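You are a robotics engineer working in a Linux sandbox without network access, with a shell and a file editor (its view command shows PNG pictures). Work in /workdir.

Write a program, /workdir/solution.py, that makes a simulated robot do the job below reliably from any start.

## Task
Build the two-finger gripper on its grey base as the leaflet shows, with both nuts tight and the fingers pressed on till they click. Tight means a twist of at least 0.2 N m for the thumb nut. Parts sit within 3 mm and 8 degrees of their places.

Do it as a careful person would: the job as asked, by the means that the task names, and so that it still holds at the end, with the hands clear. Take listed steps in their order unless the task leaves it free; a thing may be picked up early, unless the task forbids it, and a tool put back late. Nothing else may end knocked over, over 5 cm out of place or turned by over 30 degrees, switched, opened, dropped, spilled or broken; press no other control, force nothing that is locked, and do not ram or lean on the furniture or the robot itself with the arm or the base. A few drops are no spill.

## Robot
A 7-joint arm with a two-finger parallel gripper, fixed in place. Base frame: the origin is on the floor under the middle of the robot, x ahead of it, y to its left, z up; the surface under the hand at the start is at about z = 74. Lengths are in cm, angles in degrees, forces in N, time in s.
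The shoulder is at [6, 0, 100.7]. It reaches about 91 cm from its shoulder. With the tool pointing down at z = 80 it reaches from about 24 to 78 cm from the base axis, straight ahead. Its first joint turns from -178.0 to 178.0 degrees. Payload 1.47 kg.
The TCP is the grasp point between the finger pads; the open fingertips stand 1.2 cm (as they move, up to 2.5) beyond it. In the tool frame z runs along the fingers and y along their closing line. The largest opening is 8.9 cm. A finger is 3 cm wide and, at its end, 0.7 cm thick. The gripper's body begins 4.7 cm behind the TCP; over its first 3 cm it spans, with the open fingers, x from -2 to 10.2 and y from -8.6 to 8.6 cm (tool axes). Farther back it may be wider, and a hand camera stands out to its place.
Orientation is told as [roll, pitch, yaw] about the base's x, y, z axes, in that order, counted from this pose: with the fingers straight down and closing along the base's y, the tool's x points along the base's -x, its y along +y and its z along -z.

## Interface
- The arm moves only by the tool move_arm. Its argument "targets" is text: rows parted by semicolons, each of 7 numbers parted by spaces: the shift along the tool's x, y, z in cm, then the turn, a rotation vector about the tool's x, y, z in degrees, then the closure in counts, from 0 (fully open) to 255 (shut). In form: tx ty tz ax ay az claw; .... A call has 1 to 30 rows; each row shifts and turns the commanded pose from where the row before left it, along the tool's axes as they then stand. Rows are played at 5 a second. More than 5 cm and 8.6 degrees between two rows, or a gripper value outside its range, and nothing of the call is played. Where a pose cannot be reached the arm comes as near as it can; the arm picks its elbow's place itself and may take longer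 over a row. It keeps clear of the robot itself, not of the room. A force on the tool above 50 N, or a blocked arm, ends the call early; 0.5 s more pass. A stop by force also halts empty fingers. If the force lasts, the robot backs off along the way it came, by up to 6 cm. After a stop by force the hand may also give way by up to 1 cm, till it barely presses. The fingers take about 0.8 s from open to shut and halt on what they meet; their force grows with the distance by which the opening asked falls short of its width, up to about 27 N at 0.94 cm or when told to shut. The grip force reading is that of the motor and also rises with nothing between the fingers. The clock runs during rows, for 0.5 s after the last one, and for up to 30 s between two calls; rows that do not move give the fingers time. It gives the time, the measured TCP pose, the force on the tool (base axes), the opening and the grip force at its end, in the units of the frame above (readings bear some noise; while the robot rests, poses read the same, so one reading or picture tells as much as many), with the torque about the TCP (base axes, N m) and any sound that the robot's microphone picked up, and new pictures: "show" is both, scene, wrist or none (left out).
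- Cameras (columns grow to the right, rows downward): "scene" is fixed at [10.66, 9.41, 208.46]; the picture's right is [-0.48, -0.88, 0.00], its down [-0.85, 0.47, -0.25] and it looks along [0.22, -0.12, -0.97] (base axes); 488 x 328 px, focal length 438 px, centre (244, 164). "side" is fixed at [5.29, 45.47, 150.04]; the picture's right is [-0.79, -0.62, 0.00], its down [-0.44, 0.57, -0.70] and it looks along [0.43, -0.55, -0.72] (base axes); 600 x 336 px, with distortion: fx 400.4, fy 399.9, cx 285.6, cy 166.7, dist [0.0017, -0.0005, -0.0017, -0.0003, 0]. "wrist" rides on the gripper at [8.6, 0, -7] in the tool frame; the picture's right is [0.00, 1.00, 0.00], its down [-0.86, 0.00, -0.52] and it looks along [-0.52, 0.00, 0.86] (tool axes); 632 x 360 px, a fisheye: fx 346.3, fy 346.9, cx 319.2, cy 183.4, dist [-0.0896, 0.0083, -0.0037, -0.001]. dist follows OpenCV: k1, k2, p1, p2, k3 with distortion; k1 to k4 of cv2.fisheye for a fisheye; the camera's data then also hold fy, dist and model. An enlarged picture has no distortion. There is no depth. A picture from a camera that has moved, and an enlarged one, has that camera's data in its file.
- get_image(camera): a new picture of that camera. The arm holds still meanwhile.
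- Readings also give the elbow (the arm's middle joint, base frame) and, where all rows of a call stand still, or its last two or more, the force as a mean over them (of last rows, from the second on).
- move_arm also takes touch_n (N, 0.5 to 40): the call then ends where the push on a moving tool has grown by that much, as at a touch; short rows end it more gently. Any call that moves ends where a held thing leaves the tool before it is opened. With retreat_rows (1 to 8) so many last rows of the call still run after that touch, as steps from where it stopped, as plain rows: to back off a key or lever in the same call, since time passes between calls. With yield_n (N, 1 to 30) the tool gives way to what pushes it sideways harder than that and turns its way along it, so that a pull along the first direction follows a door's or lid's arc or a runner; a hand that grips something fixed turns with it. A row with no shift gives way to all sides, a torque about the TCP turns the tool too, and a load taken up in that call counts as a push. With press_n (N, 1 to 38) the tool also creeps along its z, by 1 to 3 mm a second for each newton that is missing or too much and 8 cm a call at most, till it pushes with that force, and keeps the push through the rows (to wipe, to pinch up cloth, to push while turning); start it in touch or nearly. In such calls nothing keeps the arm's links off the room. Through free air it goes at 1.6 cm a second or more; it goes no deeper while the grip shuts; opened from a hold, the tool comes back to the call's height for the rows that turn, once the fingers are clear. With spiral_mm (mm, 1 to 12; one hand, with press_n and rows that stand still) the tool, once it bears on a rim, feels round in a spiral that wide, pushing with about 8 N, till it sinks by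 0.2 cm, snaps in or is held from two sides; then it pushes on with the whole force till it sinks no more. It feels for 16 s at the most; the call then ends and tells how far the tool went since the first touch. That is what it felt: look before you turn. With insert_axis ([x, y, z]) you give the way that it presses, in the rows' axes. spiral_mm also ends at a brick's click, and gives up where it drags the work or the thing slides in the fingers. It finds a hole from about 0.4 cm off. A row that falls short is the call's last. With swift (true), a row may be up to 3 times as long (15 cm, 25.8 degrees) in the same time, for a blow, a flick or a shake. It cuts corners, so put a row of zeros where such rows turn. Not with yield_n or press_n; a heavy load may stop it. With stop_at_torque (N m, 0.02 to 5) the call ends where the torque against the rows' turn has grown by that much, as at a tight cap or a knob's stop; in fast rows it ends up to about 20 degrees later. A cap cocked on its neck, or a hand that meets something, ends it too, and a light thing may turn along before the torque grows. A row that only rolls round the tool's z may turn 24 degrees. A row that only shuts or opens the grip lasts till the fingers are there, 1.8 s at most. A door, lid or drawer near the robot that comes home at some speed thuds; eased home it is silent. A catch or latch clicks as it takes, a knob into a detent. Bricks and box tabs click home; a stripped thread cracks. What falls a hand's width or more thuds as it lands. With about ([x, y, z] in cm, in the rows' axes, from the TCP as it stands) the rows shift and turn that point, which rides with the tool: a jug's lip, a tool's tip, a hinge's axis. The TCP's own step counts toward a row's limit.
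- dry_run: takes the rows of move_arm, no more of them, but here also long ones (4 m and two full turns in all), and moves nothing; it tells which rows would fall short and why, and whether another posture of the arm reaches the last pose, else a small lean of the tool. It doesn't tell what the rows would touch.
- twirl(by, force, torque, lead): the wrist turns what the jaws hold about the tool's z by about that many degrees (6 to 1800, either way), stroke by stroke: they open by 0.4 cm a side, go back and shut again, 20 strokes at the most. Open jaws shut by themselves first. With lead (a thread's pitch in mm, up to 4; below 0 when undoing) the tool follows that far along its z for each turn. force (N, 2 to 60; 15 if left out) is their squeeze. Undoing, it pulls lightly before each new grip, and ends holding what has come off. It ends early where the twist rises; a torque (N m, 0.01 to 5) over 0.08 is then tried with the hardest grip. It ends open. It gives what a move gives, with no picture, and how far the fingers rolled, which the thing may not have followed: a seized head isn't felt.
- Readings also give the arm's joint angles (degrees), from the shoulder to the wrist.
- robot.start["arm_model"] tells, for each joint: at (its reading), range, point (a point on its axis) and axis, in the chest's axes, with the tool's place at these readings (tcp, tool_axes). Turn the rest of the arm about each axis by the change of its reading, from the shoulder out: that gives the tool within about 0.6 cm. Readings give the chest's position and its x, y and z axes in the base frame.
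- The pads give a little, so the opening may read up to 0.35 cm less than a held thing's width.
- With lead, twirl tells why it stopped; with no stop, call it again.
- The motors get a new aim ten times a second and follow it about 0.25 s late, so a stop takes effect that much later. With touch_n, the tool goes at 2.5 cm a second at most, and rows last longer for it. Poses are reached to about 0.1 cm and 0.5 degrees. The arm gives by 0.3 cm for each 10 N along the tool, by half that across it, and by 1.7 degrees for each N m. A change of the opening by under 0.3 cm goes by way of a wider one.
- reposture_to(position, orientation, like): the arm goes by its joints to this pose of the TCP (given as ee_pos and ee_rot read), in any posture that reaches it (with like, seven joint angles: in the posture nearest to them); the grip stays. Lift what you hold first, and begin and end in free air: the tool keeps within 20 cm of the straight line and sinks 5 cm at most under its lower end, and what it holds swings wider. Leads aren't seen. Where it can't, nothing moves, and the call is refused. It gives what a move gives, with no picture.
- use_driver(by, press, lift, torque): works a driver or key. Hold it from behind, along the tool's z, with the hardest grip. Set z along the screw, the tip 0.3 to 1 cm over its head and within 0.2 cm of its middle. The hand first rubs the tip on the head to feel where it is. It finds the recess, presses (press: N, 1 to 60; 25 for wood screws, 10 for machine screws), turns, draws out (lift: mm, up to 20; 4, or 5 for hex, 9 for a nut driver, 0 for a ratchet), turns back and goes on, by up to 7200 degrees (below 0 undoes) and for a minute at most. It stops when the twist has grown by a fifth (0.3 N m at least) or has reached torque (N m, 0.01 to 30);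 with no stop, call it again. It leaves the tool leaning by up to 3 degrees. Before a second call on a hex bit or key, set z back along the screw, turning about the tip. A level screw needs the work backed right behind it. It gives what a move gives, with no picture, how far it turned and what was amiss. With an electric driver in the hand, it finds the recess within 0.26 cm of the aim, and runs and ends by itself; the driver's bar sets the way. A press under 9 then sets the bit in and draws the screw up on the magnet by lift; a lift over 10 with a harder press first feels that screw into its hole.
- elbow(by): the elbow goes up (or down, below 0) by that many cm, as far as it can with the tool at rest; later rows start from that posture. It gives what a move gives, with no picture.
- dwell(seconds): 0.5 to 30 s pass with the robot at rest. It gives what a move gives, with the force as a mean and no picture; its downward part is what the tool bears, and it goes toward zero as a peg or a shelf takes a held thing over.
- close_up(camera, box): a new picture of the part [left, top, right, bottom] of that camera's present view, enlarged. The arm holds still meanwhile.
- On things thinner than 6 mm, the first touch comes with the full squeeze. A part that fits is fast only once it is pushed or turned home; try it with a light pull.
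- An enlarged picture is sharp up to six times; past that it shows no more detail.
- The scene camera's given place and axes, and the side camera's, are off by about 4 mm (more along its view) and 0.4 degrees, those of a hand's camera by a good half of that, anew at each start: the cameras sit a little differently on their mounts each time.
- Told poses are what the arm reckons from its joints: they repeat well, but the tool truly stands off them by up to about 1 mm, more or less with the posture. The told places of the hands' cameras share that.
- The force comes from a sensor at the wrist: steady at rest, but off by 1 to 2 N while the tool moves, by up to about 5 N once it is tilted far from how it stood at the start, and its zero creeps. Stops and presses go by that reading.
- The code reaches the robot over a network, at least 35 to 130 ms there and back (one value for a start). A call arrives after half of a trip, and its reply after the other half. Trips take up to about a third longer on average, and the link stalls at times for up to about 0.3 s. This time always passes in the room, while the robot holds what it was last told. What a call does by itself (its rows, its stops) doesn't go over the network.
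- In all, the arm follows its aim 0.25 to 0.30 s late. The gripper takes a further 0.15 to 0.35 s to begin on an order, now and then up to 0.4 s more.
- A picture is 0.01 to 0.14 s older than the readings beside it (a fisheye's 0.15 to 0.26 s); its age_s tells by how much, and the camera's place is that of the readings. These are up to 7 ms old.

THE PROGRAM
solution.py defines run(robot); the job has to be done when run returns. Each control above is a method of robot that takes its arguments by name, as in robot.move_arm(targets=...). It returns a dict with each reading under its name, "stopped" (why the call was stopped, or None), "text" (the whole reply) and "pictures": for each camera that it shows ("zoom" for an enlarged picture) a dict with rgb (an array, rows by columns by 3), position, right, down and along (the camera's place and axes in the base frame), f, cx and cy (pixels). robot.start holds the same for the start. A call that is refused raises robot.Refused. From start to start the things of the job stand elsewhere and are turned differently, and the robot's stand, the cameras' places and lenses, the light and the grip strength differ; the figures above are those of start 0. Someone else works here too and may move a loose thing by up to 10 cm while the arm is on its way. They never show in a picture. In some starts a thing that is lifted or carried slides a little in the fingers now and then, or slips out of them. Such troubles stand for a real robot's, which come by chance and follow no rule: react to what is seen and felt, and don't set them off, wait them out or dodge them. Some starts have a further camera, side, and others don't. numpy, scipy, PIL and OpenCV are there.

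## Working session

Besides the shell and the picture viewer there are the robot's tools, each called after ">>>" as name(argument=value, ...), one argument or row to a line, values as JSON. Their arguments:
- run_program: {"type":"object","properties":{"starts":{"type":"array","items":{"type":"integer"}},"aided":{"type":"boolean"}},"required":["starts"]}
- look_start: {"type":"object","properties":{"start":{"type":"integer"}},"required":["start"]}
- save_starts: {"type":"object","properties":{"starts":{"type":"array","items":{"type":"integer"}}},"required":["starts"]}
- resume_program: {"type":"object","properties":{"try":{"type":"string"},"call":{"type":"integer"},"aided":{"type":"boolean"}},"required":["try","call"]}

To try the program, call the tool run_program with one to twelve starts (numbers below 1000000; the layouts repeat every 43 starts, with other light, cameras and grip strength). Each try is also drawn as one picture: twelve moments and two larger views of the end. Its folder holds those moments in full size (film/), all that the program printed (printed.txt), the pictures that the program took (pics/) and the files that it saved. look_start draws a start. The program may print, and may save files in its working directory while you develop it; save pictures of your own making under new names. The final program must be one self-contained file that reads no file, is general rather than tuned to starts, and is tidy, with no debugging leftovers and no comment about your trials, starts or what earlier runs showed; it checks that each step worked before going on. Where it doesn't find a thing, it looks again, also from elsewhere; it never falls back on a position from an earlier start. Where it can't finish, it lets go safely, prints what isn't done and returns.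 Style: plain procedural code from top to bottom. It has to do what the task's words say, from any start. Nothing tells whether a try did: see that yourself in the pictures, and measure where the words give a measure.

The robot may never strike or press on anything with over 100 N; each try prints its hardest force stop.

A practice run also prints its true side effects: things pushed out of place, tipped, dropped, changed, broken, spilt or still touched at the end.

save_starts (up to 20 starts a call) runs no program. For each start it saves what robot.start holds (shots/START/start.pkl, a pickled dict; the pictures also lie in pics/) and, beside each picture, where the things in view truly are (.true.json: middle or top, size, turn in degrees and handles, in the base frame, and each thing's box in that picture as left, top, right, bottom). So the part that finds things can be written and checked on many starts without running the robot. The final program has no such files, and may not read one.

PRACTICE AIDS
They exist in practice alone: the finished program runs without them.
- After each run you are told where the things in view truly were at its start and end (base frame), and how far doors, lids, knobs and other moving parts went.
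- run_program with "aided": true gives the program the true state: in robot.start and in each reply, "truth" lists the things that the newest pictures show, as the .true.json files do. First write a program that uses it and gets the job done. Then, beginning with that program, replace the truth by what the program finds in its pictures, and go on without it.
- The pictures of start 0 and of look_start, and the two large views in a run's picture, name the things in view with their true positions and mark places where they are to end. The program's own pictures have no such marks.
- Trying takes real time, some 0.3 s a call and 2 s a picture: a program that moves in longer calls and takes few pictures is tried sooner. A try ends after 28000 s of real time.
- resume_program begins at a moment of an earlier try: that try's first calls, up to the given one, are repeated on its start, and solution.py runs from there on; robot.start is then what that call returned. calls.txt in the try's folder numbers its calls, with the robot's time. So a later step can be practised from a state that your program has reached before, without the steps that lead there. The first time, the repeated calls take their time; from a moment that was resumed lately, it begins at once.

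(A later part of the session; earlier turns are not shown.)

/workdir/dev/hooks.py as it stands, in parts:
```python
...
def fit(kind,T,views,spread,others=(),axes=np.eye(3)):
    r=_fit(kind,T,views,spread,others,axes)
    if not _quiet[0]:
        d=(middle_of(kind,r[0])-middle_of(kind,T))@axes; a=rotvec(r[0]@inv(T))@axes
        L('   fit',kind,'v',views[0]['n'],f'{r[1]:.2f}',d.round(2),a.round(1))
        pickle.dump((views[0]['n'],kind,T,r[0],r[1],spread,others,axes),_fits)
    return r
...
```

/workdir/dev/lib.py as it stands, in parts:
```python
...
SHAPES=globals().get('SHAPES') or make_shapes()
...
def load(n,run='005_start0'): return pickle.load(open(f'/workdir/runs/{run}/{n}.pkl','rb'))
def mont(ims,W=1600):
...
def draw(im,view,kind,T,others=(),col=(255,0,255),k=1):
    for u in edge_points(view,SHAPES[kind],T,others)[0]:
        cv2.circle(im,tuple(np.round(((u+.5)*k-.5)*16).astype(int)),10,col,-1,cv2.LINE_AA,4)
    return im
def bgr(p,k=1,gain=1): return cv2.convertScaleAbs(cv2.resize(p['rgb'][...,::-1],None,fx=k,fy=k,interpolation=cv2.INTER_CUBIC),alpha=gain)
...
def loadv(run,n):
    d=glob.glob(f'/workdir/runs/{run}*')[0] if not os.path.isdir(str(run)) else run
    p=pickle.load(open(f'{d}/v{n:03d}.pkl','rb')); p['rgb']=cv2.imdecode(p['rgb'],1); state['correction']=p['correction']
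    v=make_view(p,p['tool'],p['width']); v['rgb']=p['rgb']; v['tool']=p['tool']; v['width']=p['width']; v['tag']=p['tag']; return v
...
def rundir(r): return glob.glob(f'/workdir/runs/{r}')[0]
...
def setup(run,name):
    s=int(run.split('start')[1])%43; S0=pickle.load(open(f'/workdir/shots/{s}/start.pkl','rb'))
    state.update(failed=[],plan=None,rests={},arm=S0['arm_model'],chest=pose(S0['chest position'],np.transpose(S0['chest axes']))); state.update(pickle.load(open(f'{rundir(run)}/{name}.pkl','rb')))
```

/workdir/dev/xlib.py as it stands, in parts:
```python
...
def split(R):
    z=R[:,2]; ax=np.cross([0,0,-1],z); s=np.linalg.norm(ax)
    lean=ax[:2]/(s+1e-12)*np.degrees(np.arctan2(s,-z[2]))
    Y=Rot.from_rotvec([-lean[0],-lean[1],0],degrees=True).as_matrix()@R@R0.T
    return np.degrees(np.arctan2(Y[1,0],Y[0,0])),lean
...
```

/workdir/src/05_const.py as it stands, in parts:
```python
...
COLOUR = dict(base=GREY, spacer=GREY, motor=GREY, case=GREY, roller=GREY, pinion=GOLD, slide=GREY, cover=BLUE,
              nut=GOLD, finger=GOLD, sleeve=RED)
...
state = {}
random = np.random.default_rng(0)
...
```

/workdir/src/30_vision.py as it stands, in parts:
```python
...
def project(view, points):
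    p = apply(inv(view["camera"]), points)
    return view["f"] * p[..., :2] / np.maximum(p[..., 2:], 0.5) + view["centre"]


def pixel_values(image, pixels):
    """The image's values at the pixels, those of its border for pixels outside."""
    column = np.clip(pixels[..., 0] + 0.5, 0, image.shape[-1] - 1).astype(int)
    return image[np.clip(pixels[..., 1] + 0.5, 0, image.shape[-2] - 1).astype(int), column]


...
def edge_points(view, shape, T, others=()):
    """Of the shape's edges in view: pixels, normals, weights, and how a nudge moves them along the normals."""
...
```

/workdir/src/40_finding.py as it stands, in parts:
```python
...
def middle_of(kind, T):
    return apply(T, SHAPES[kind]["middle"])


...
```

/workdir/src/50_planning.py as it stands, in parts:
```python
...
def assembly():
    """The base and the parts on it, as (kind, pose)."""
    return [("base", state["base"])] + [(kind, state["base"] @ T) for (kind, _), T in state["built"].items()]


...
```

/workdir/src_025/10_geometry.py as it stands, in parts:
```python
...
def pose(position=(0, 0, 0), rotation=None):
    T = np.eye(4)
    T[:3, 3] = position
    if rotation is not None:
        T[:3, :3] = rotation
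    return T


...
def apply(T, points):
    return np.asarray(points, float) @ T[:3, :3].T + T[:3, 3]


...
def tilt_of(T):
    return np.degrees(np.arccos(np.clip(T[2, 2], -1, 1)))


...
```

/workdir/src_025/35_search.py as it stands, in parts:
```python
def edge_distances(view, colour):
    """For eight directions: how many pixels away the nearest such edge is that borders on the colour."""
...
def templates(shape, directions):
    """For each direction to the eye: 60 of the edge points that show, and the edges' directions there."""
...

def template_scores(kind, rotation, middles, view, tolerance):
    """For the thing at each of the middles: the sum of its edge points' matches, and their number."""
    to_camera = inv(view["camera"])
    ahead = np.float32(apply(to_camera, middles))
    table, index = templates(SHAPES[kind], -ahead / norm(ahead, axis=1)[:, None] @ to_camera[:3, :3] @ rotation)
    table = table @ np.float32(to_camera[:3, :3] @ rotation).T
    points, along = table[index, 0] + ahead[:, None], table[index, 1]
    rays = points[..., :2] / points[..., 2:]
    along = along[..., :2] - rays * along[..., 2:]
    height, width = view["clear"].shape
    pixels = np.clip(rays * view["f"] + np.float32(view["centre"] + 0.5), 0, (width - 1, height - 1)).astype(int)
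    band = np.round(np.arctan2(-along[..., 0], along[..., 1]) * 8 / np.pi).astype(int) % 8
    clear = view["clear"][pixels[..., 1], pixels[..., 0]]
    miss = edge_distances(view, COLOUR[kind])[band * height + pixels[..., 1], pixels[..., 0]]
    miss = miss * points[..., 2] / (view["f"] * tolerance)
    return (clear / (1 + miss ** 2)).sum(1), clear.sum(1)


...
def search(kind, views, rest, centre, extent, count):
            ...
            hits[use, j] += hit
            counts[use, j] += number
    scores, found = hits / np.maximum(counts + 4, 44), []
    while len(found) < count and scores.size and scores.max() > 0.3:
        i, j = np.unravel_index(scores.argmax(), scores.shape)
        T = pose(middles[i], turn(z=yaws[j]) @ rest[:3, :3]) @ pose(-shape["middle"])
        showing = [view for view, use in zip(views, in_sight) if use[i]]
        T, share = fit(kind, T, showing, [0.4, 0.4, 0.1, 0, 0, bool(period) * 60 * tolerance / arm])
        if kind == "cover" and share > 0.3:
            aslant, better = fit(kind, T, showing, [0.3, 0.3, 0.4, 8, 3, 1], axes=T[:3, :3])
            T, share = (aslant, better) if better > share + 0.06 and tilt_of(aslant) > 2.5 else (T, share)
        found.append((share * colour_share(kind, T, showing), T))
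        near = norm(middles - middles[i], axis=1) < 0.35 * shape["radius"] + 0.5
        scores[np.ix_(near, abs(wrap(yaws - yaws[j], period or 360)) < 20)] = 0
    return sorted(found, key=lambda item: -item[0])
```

View /tmp/a.png

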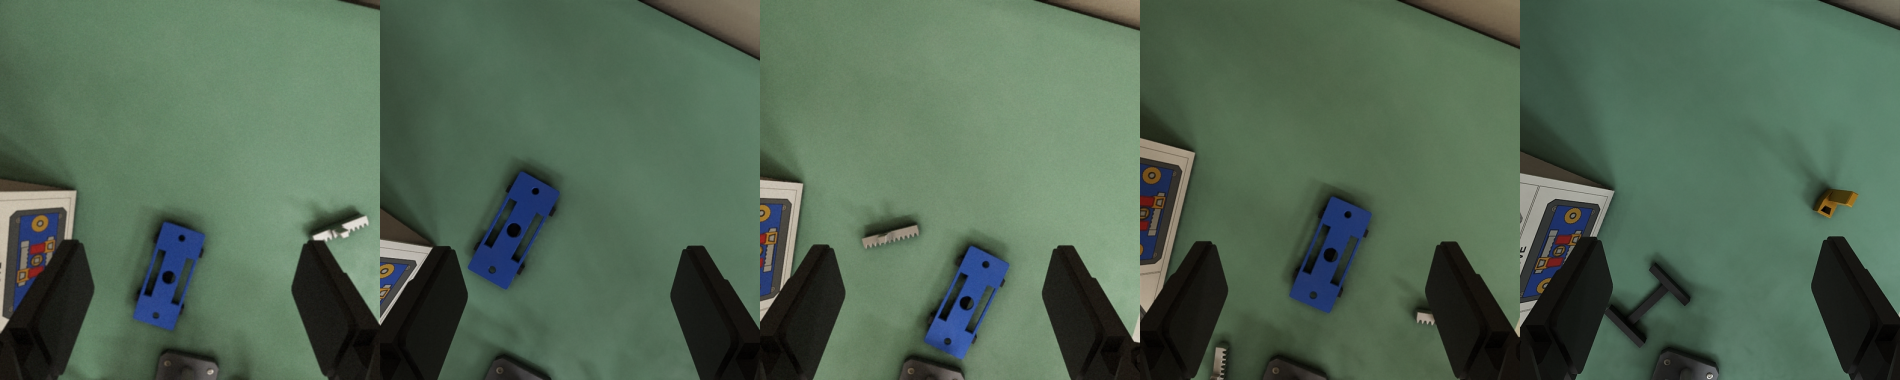

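```bash
cd /workdir/dev; cat > cases.py <<'E'
# cases of parts in odd poses: (run, kind, views of first look_round after the last drop)
import re
def case_views(run,which=-1):
    d=rundir(run); tags=[(int(f[-7:-4]),pickle.load(open(f,'rb'))['tag']) for f in sorted(glob.glob(d+'/v*.pkl'))]
    firsts=[n for (n,t),(m,u) in zip(tags[1:],tags) if t=='find_again' and u!='find_again']
    return d,firsts
CASES=[('027_start0','slide',-1),('027_start16','slide',-1),('027_start18','slide',-1),('027_start14','pinion',-1),('027_start19','cover',-1),('027_start14','case',0),('027_start16','case',0)]
def get_case(i):
    run,kind,w=CASES[i]; d,fs=case_views(run); n=fs[w]
    if run=='027_start14' and kind=='case': n=fs[1]
    st=pickle.load(open(f'{d}/v{n:03d}.pkl','rb'))['st']
    f=min(glob.glob(d+'/state*.pkl'),key=lambda f:int(f.split('state')[-1][:-4])); setup(run,f.split('/')[-1][:-4]); state.update(st)
    return kind,[loadv(d,m) for m in range(n,n+3)],n
E
cat > /tmp/t.py <<'E'
exec(open('/workdir/dev/lib.py').read()); exec(open('/workdir/dev/cases.py').read())
ims=[]
for i in range(len(CASES)):
    k,vs,n=get_case(i); print(k,n,[v['f'].__round__() for v in vs])
    for v in vs[:2]:
        c=project(v,apply(state['base'],(0,1,5))).astype(int); im=bgr(v); c=np.clip(c,135,632-135); ims.append(cv2.resize(im[c[1]-135:c[1]+135,c[0]-135:c[0]+135],(380,380),interpolation=cv2.INTER_CUBIC))
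cv2.imwrite('/tmp/a.png',mont(ims,1900))
E
python /tmp/t.py
```

```text
slide 53 [453, 453, 453]
slide 70 [453, 453, 453]
slide 116 [453, 453, 453]
pinion 62 [453, 453, 453]
cover 73 [453, 453, 453]
case 37 [453, 453, 453]
case 35 [453, 453, 453]
```

View /tmp/a.png

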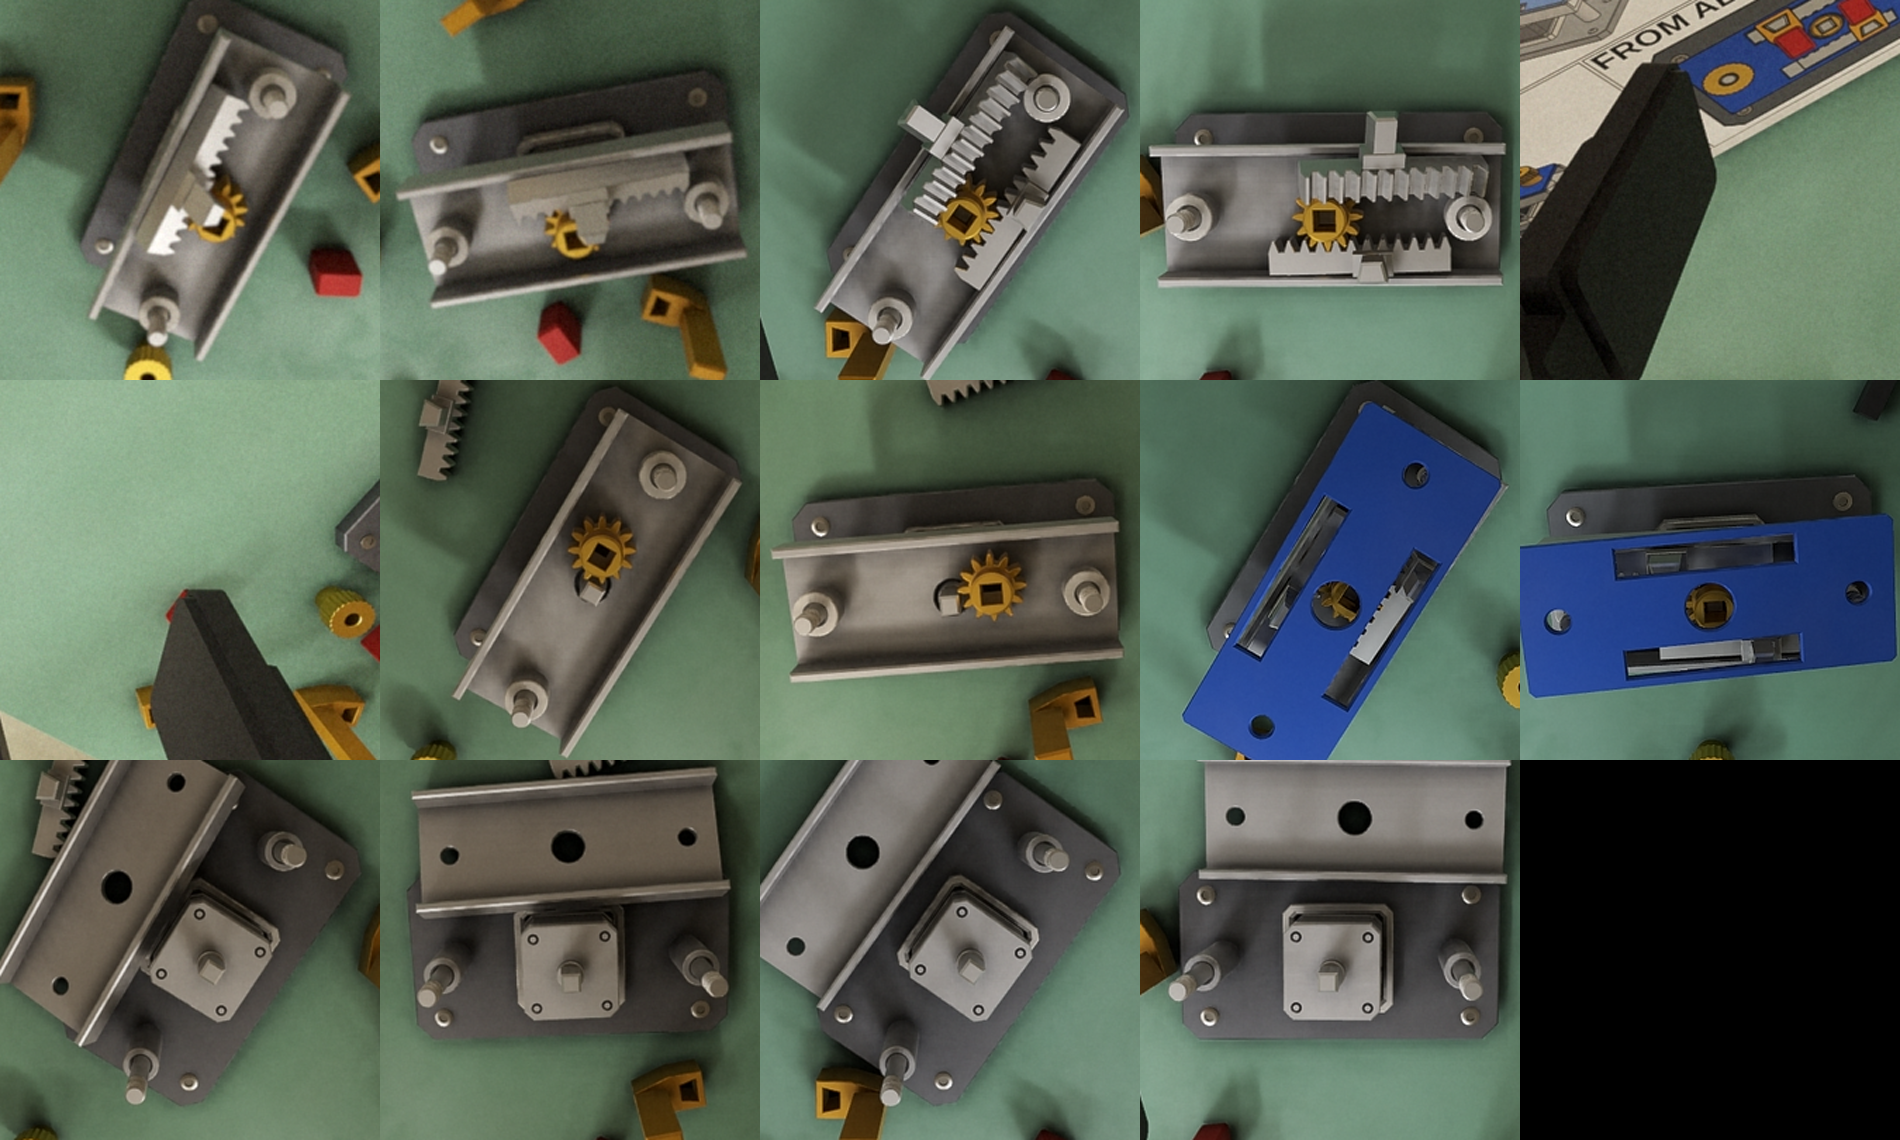

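```bash
cd /workdir; python - <<'E'
def sub(f,a,b):
    s=open('src/'+f).read(); assert s.count(a)>=1,(f,a); open('src/'+f,'w').write(s.replace(a,b,1))
sub('35_search.py','''def template_scores(kind, rotation, middles, view, tolerance):
    """For the thing at each of the middles: the sum of its edge points' matches, and their number."""
    to_camera = inv(view["camera"])
    ahead = np.float32(apply(to_camera, middles))
    table, index = templates(SHAPES[kind], -ahead / norm(ahead, axis=1)[:, None] @ to_camera[:3, :3] @ rotation)
    table = table @ np.float32(to_camera[:3, :3] @ rotation).T
    points, along = table[index, 0] + ahead[:, None], table[index, 1]
''','''def template_scores(kind, rotations, middles, view, tolerance):
    """For the thing at each of the middles, turned so: the sum of its edge points' matches, and their number."""
    to_camera = inv(view["camera"])
    ahead, turns = np.float32(apply(to_camera, middles)), np.float32(to_camera[:3, :3] @ rotations)
    table, index = templates(SHAPES[kind], ((-ahead / norm(ahead, axis=1)[:, None])[:, None] @ turns)[:, 0])
    turns = np.swapaxes(turns, -1, -2).copy()
    points, along = table[index, 0] @ turns + ahead[:, None], table[index, 1] @ turns
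''')
sub('35_search.py','''        if kind == "cover" and share > 0.3:
            aslant, better = fit(kind, T, showing, [0.3, 0.3, 0.4, 8, 3, 1], axes=T[:3, :3])
            T, share = (aslant, better) if better > share + 0.06 and tilt_of(aslant) > 2.5 else (T, share)
''','''        if kind == "cover" and share > 0.3:
            aslant, better = fit(kind, T, showing, [0.3, 0.3, 0.4, 8, 3, 1], axes=T[:3, :3])
            T, share = (aslant, better) if better > share + 0.06 and tilt_of(aslant) > 2.5 else (T, share)
''')
s=open('src/35_search.py').read().rstrip('\n')+'''


def unexplained(view, things):
    """The view without the edges that belong to these things."""
    known = np.zeros(view["clear"].shape, np.uint8)
    for number, (kind, T) in enumerate(things):
        scale = view["f"] / norm(view["camera"][:3, 3] - T[:3, 3])
        pixels, normals = edge_points(view, SHAPES[kind], T, things[:number] + things[number + 1:])[:2]
        along = normals[:, ::-1] * (0.12 * scale, -0.12 * scale)
        cv2.polylines(known, np.int32(np.stack([pixels - along, pixels + along], 1) + 0.5), False, 1, 4)
    keep = known == 0
    return dict({key: view[key] for key in ("camera", "f", "centre", "colour")}, clear=view["clear"] & keep,
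                gx=view["gx"] * keep[..., None], gy=view["gy"] * keep[..., None])


def likely_middles(kind, views, places, count):
    """A draw from the places, favouring those round which all views show edges and the thing's colour."""
    weights = np.ones(len(places))
    for view in views:
        edges = np.float32(edge_distances(view, COLOUR[kind]).reshape(8, *view["clear"].shape).min(0) == 0)
        spread = 0.4 * SHAPES[kind]["radius"] * view["f"] / norm(view["camera"][:3, 3] - places.mean(0))
        density = cv2.GaussianBlur(np.pad(edges[1:-1, 1:-1], 1), (0, 0), spread)
        weights *= pixel_values(density, project(view, places)) + 1e-4
    return places[random.choice(len(places), count, p=weights / weights.sum())]


def hunt(kind, views, places, things):
    """The likeliest pose of a part that leans or lies anyhow at one of the places, among known things: (score, pose)."""
    shape, masked = SHAPES[kind], [unexplained(view, things) for view in views]
    middles = likely_middles(kind, masked, places, 40000)
    leans = random.normal(0, 1, (len(middles), 3)) * random.choice([15, 50, 120], (len(middles), 1)) * (1, 1, 0)
    rotations = (Rotation.from_rotvec(leans, degrees=True)
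                 * Rotation.from_rotvec(random.uniform(0, 2 * np.pi, (len(middles), 1)) * (0, 0, 1)))
    for keep, step in ((600, 0.6), (400, 0.45), (250, 0.35), (150, 0.25), (80, 0.18), (40, 0.12), (8, 0.1)):
        tolerance = step * (0.4 + 0.08 * shape["radius"])
        hits, counts = np.sum([template_scores(kind, rotations.as_matrix(), middles, view, tolerance)
                               for view in masked], 0)
        scores = (hits / (counts + 15 * len(views))).reshape(-1, 40)
        best = (40 * np.arange(len(scores)) + scores.argmax(1))[np.argsort(-scores.max(1))[:keep]]
        found = [pose(middles[i], rotations[i].as_matrix()) @ pose(-shape["middle"]) for i in best[:8]]
        moves = random.normal(0, 0.7 * step, (keep, 40, 6)) * (np.arange(40) > 0)[:, None]
        moves, parents = moves.reshape(-1, 6), np.repeat(best, 40)
        middles = middles[parents] + moves[:, :3]
        rotations = Rotation.from_rotvec(moves[:, 3:] / shape["radius"] ** 0.7) * rotations[parents]
    fits = []
    for T in found:
        T = fit(kind, T, views, [0.15] * 3 + [12 / shape["radius"]] * 3, things)[0]
        weights = [sum(edge_points(view, shape, T, others)[2].sum() for view in group)
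                   for group, others in ((masked, things), (views, ()))]
        share = fit(kind, T, masked, [0.01] * 6, things)[1]
        fits.append((share * min(1, 2.5 * weights[0] / (weights[1] + 1)), T))
    return max(fits, key=lambda item: item[0])


'''
open('src/35_search.py','w').write(s)
E
cd dev; cat > t7.py <<'E'
exec(open('/workdir/dev/lib.py').read()); exec(open('/workdir/dev/cases.py').read())
CASES[2]=('027_start18','slide',None)
ims=[]
for i in range(len(CASES)):
    if CASES[i][2] is None:
        d=rundir('027_start18'); n=103; k='slide'; setup('027_start18','state51'); state.update(pickle.load(open(f'{d}/v{n}.pkl','rb'))['st']); vs=[loadv(d,m) for m in range(n,n+3)]
    else:
        k,vs,n=get_case(i)
        if k!='case' and not os.environ.get('WIDE'): vs=[loadv(rundir(CASES[i][0]),m) for m in range(n+3,n+6)]
    B=state['base']; t=time.time()
    places=apply(B,random.uniform((-14,-12,.3),(14,12,11),(300000,3)))
    s,T=hunt(k,vs,places,assembly()+state['loose'])
    print(k,round(s,2),apply(inv(B),middle_of(k,T)).round(2),'tilt',tilt_of(T).round(),round(time.time()-t,1),'s')
    v=vs[1]; c=project(v,middle_of(k,T)).astype(int); im=draw(bgr(v),v,k,T,assembly()); c=np.clip(c,190,632-190); ims.append(im[c[1]-190:c[1]+190,c[0]-190:c[0]+190])
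cv2.imwrite('/tmp/a.png',mont(ims,1520))
E
ls ../runs/027_start18/state* | head -3; python t7.py
```

```text
../runs/027_start18/state215.pkl
../runs/027_start18/state232.pkl
../runs/027_start18/state248.pkl
slide 0.63 [1.41 1.04 7.25] tilt 33.0 5.0 s
slide 0.65 [2.57 0.73 6.61] tilt 113.0 6.4 s
slide 0.35 [11.02 -2.45  5.83] tilt 82.0 2.8 s
pinion 0.71 [1.74 0.49 6.38] tilt 0.0 6.3 s
cover 0.88 [-0.07  0.74  8.54] tilt 6.0 5.2 s
case 0.82 [0.06 5.39 1.8 ] tilt 19.0 5.7 s
case 0.86 [0.9  6.7  2.01] tilt 3.0 5.2 s
```

View /tmp/a.png

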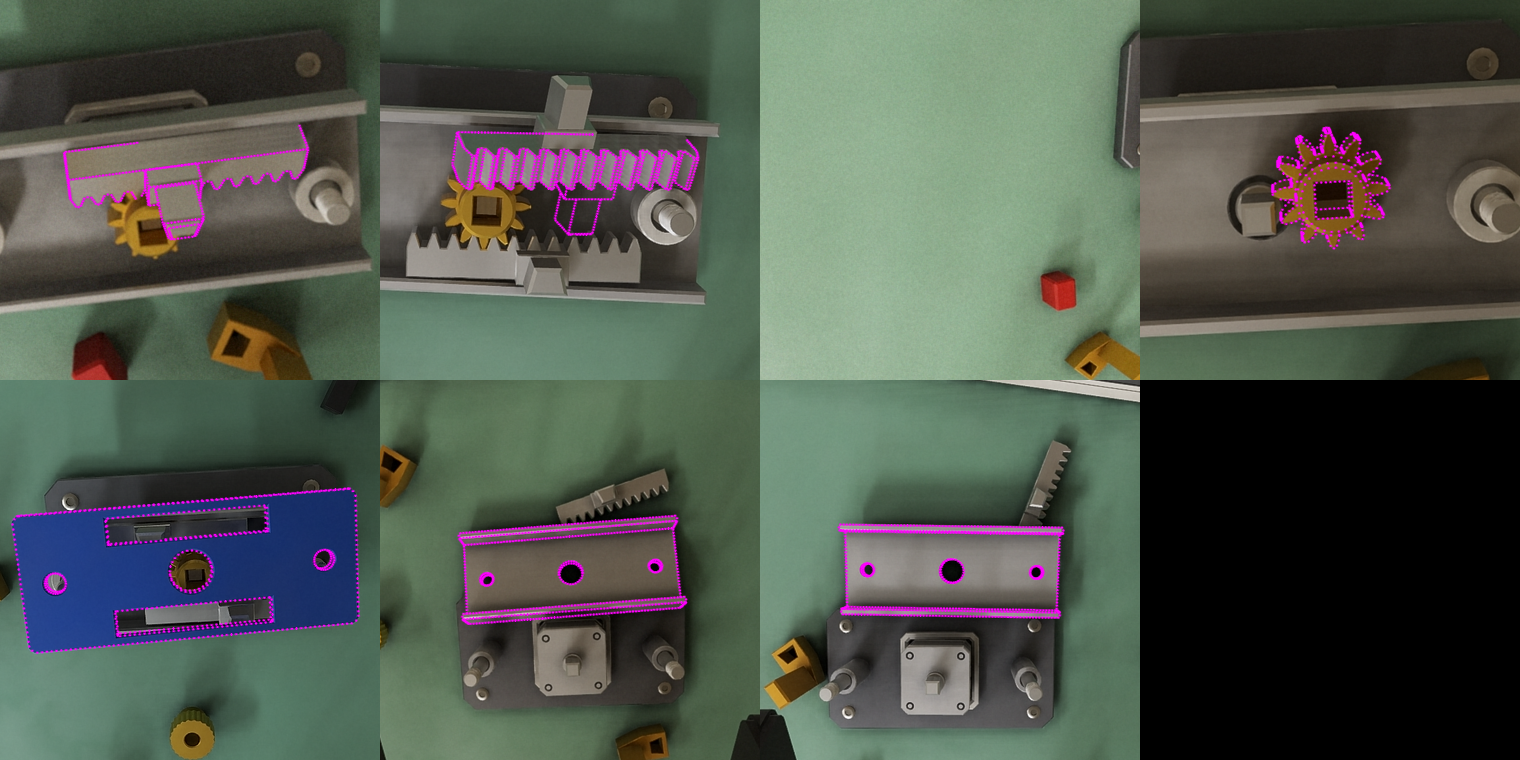

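```bash
cd /workdir; wc -l src/*.py; cat build.sh; ls dev; ls
```

```text
   13 src/00_head.py
   73 src/05_const.py
  153 src/10_geometry.py
   59 src/15_models.py
  111 src/20_arm.py
  149 src/30_vision.py
  160 src/35_search.py
  152 src/40_finding.py
  222 src/50_planning.py
  108 src/60_handling.py
  187 src/62_building.py
   47 src/65_fasten.py
  110 src/70_run.py
 1544 total
#!/bin/bash
# build.sh            -> final ; build.sh dev [extra.py] -> with hooks
cd /workdir; cat src/*.py > solution.py
if [ "$1" = dev ]; then cat dev/hooks.py >> solution.py; shift; for f in "$@"; do cat dev/$f >> solution.py; done; fi
python -m py_compile solution.py && wc -l solution.py
__pycache__
bundle.pkl
bundle.py
bundle2.py
calib0.py
cases.py
ctx.sh
dims.py
fk.py
geo.py
hooks.py
lg.sh
lib.py
reach.py
rect.py
show.py
stats.py
t1.py
t2.py
t3.py
t4.py
t6.py
t7.py
t_fit.py
truth.py
x2.py
x3.py
x4.py
x5.py
x6.py
x7.py
xlib.py
__pycache__
build.sh
dev
pics
runs
shots
solution.py
src
src_020
src_025
start0
```

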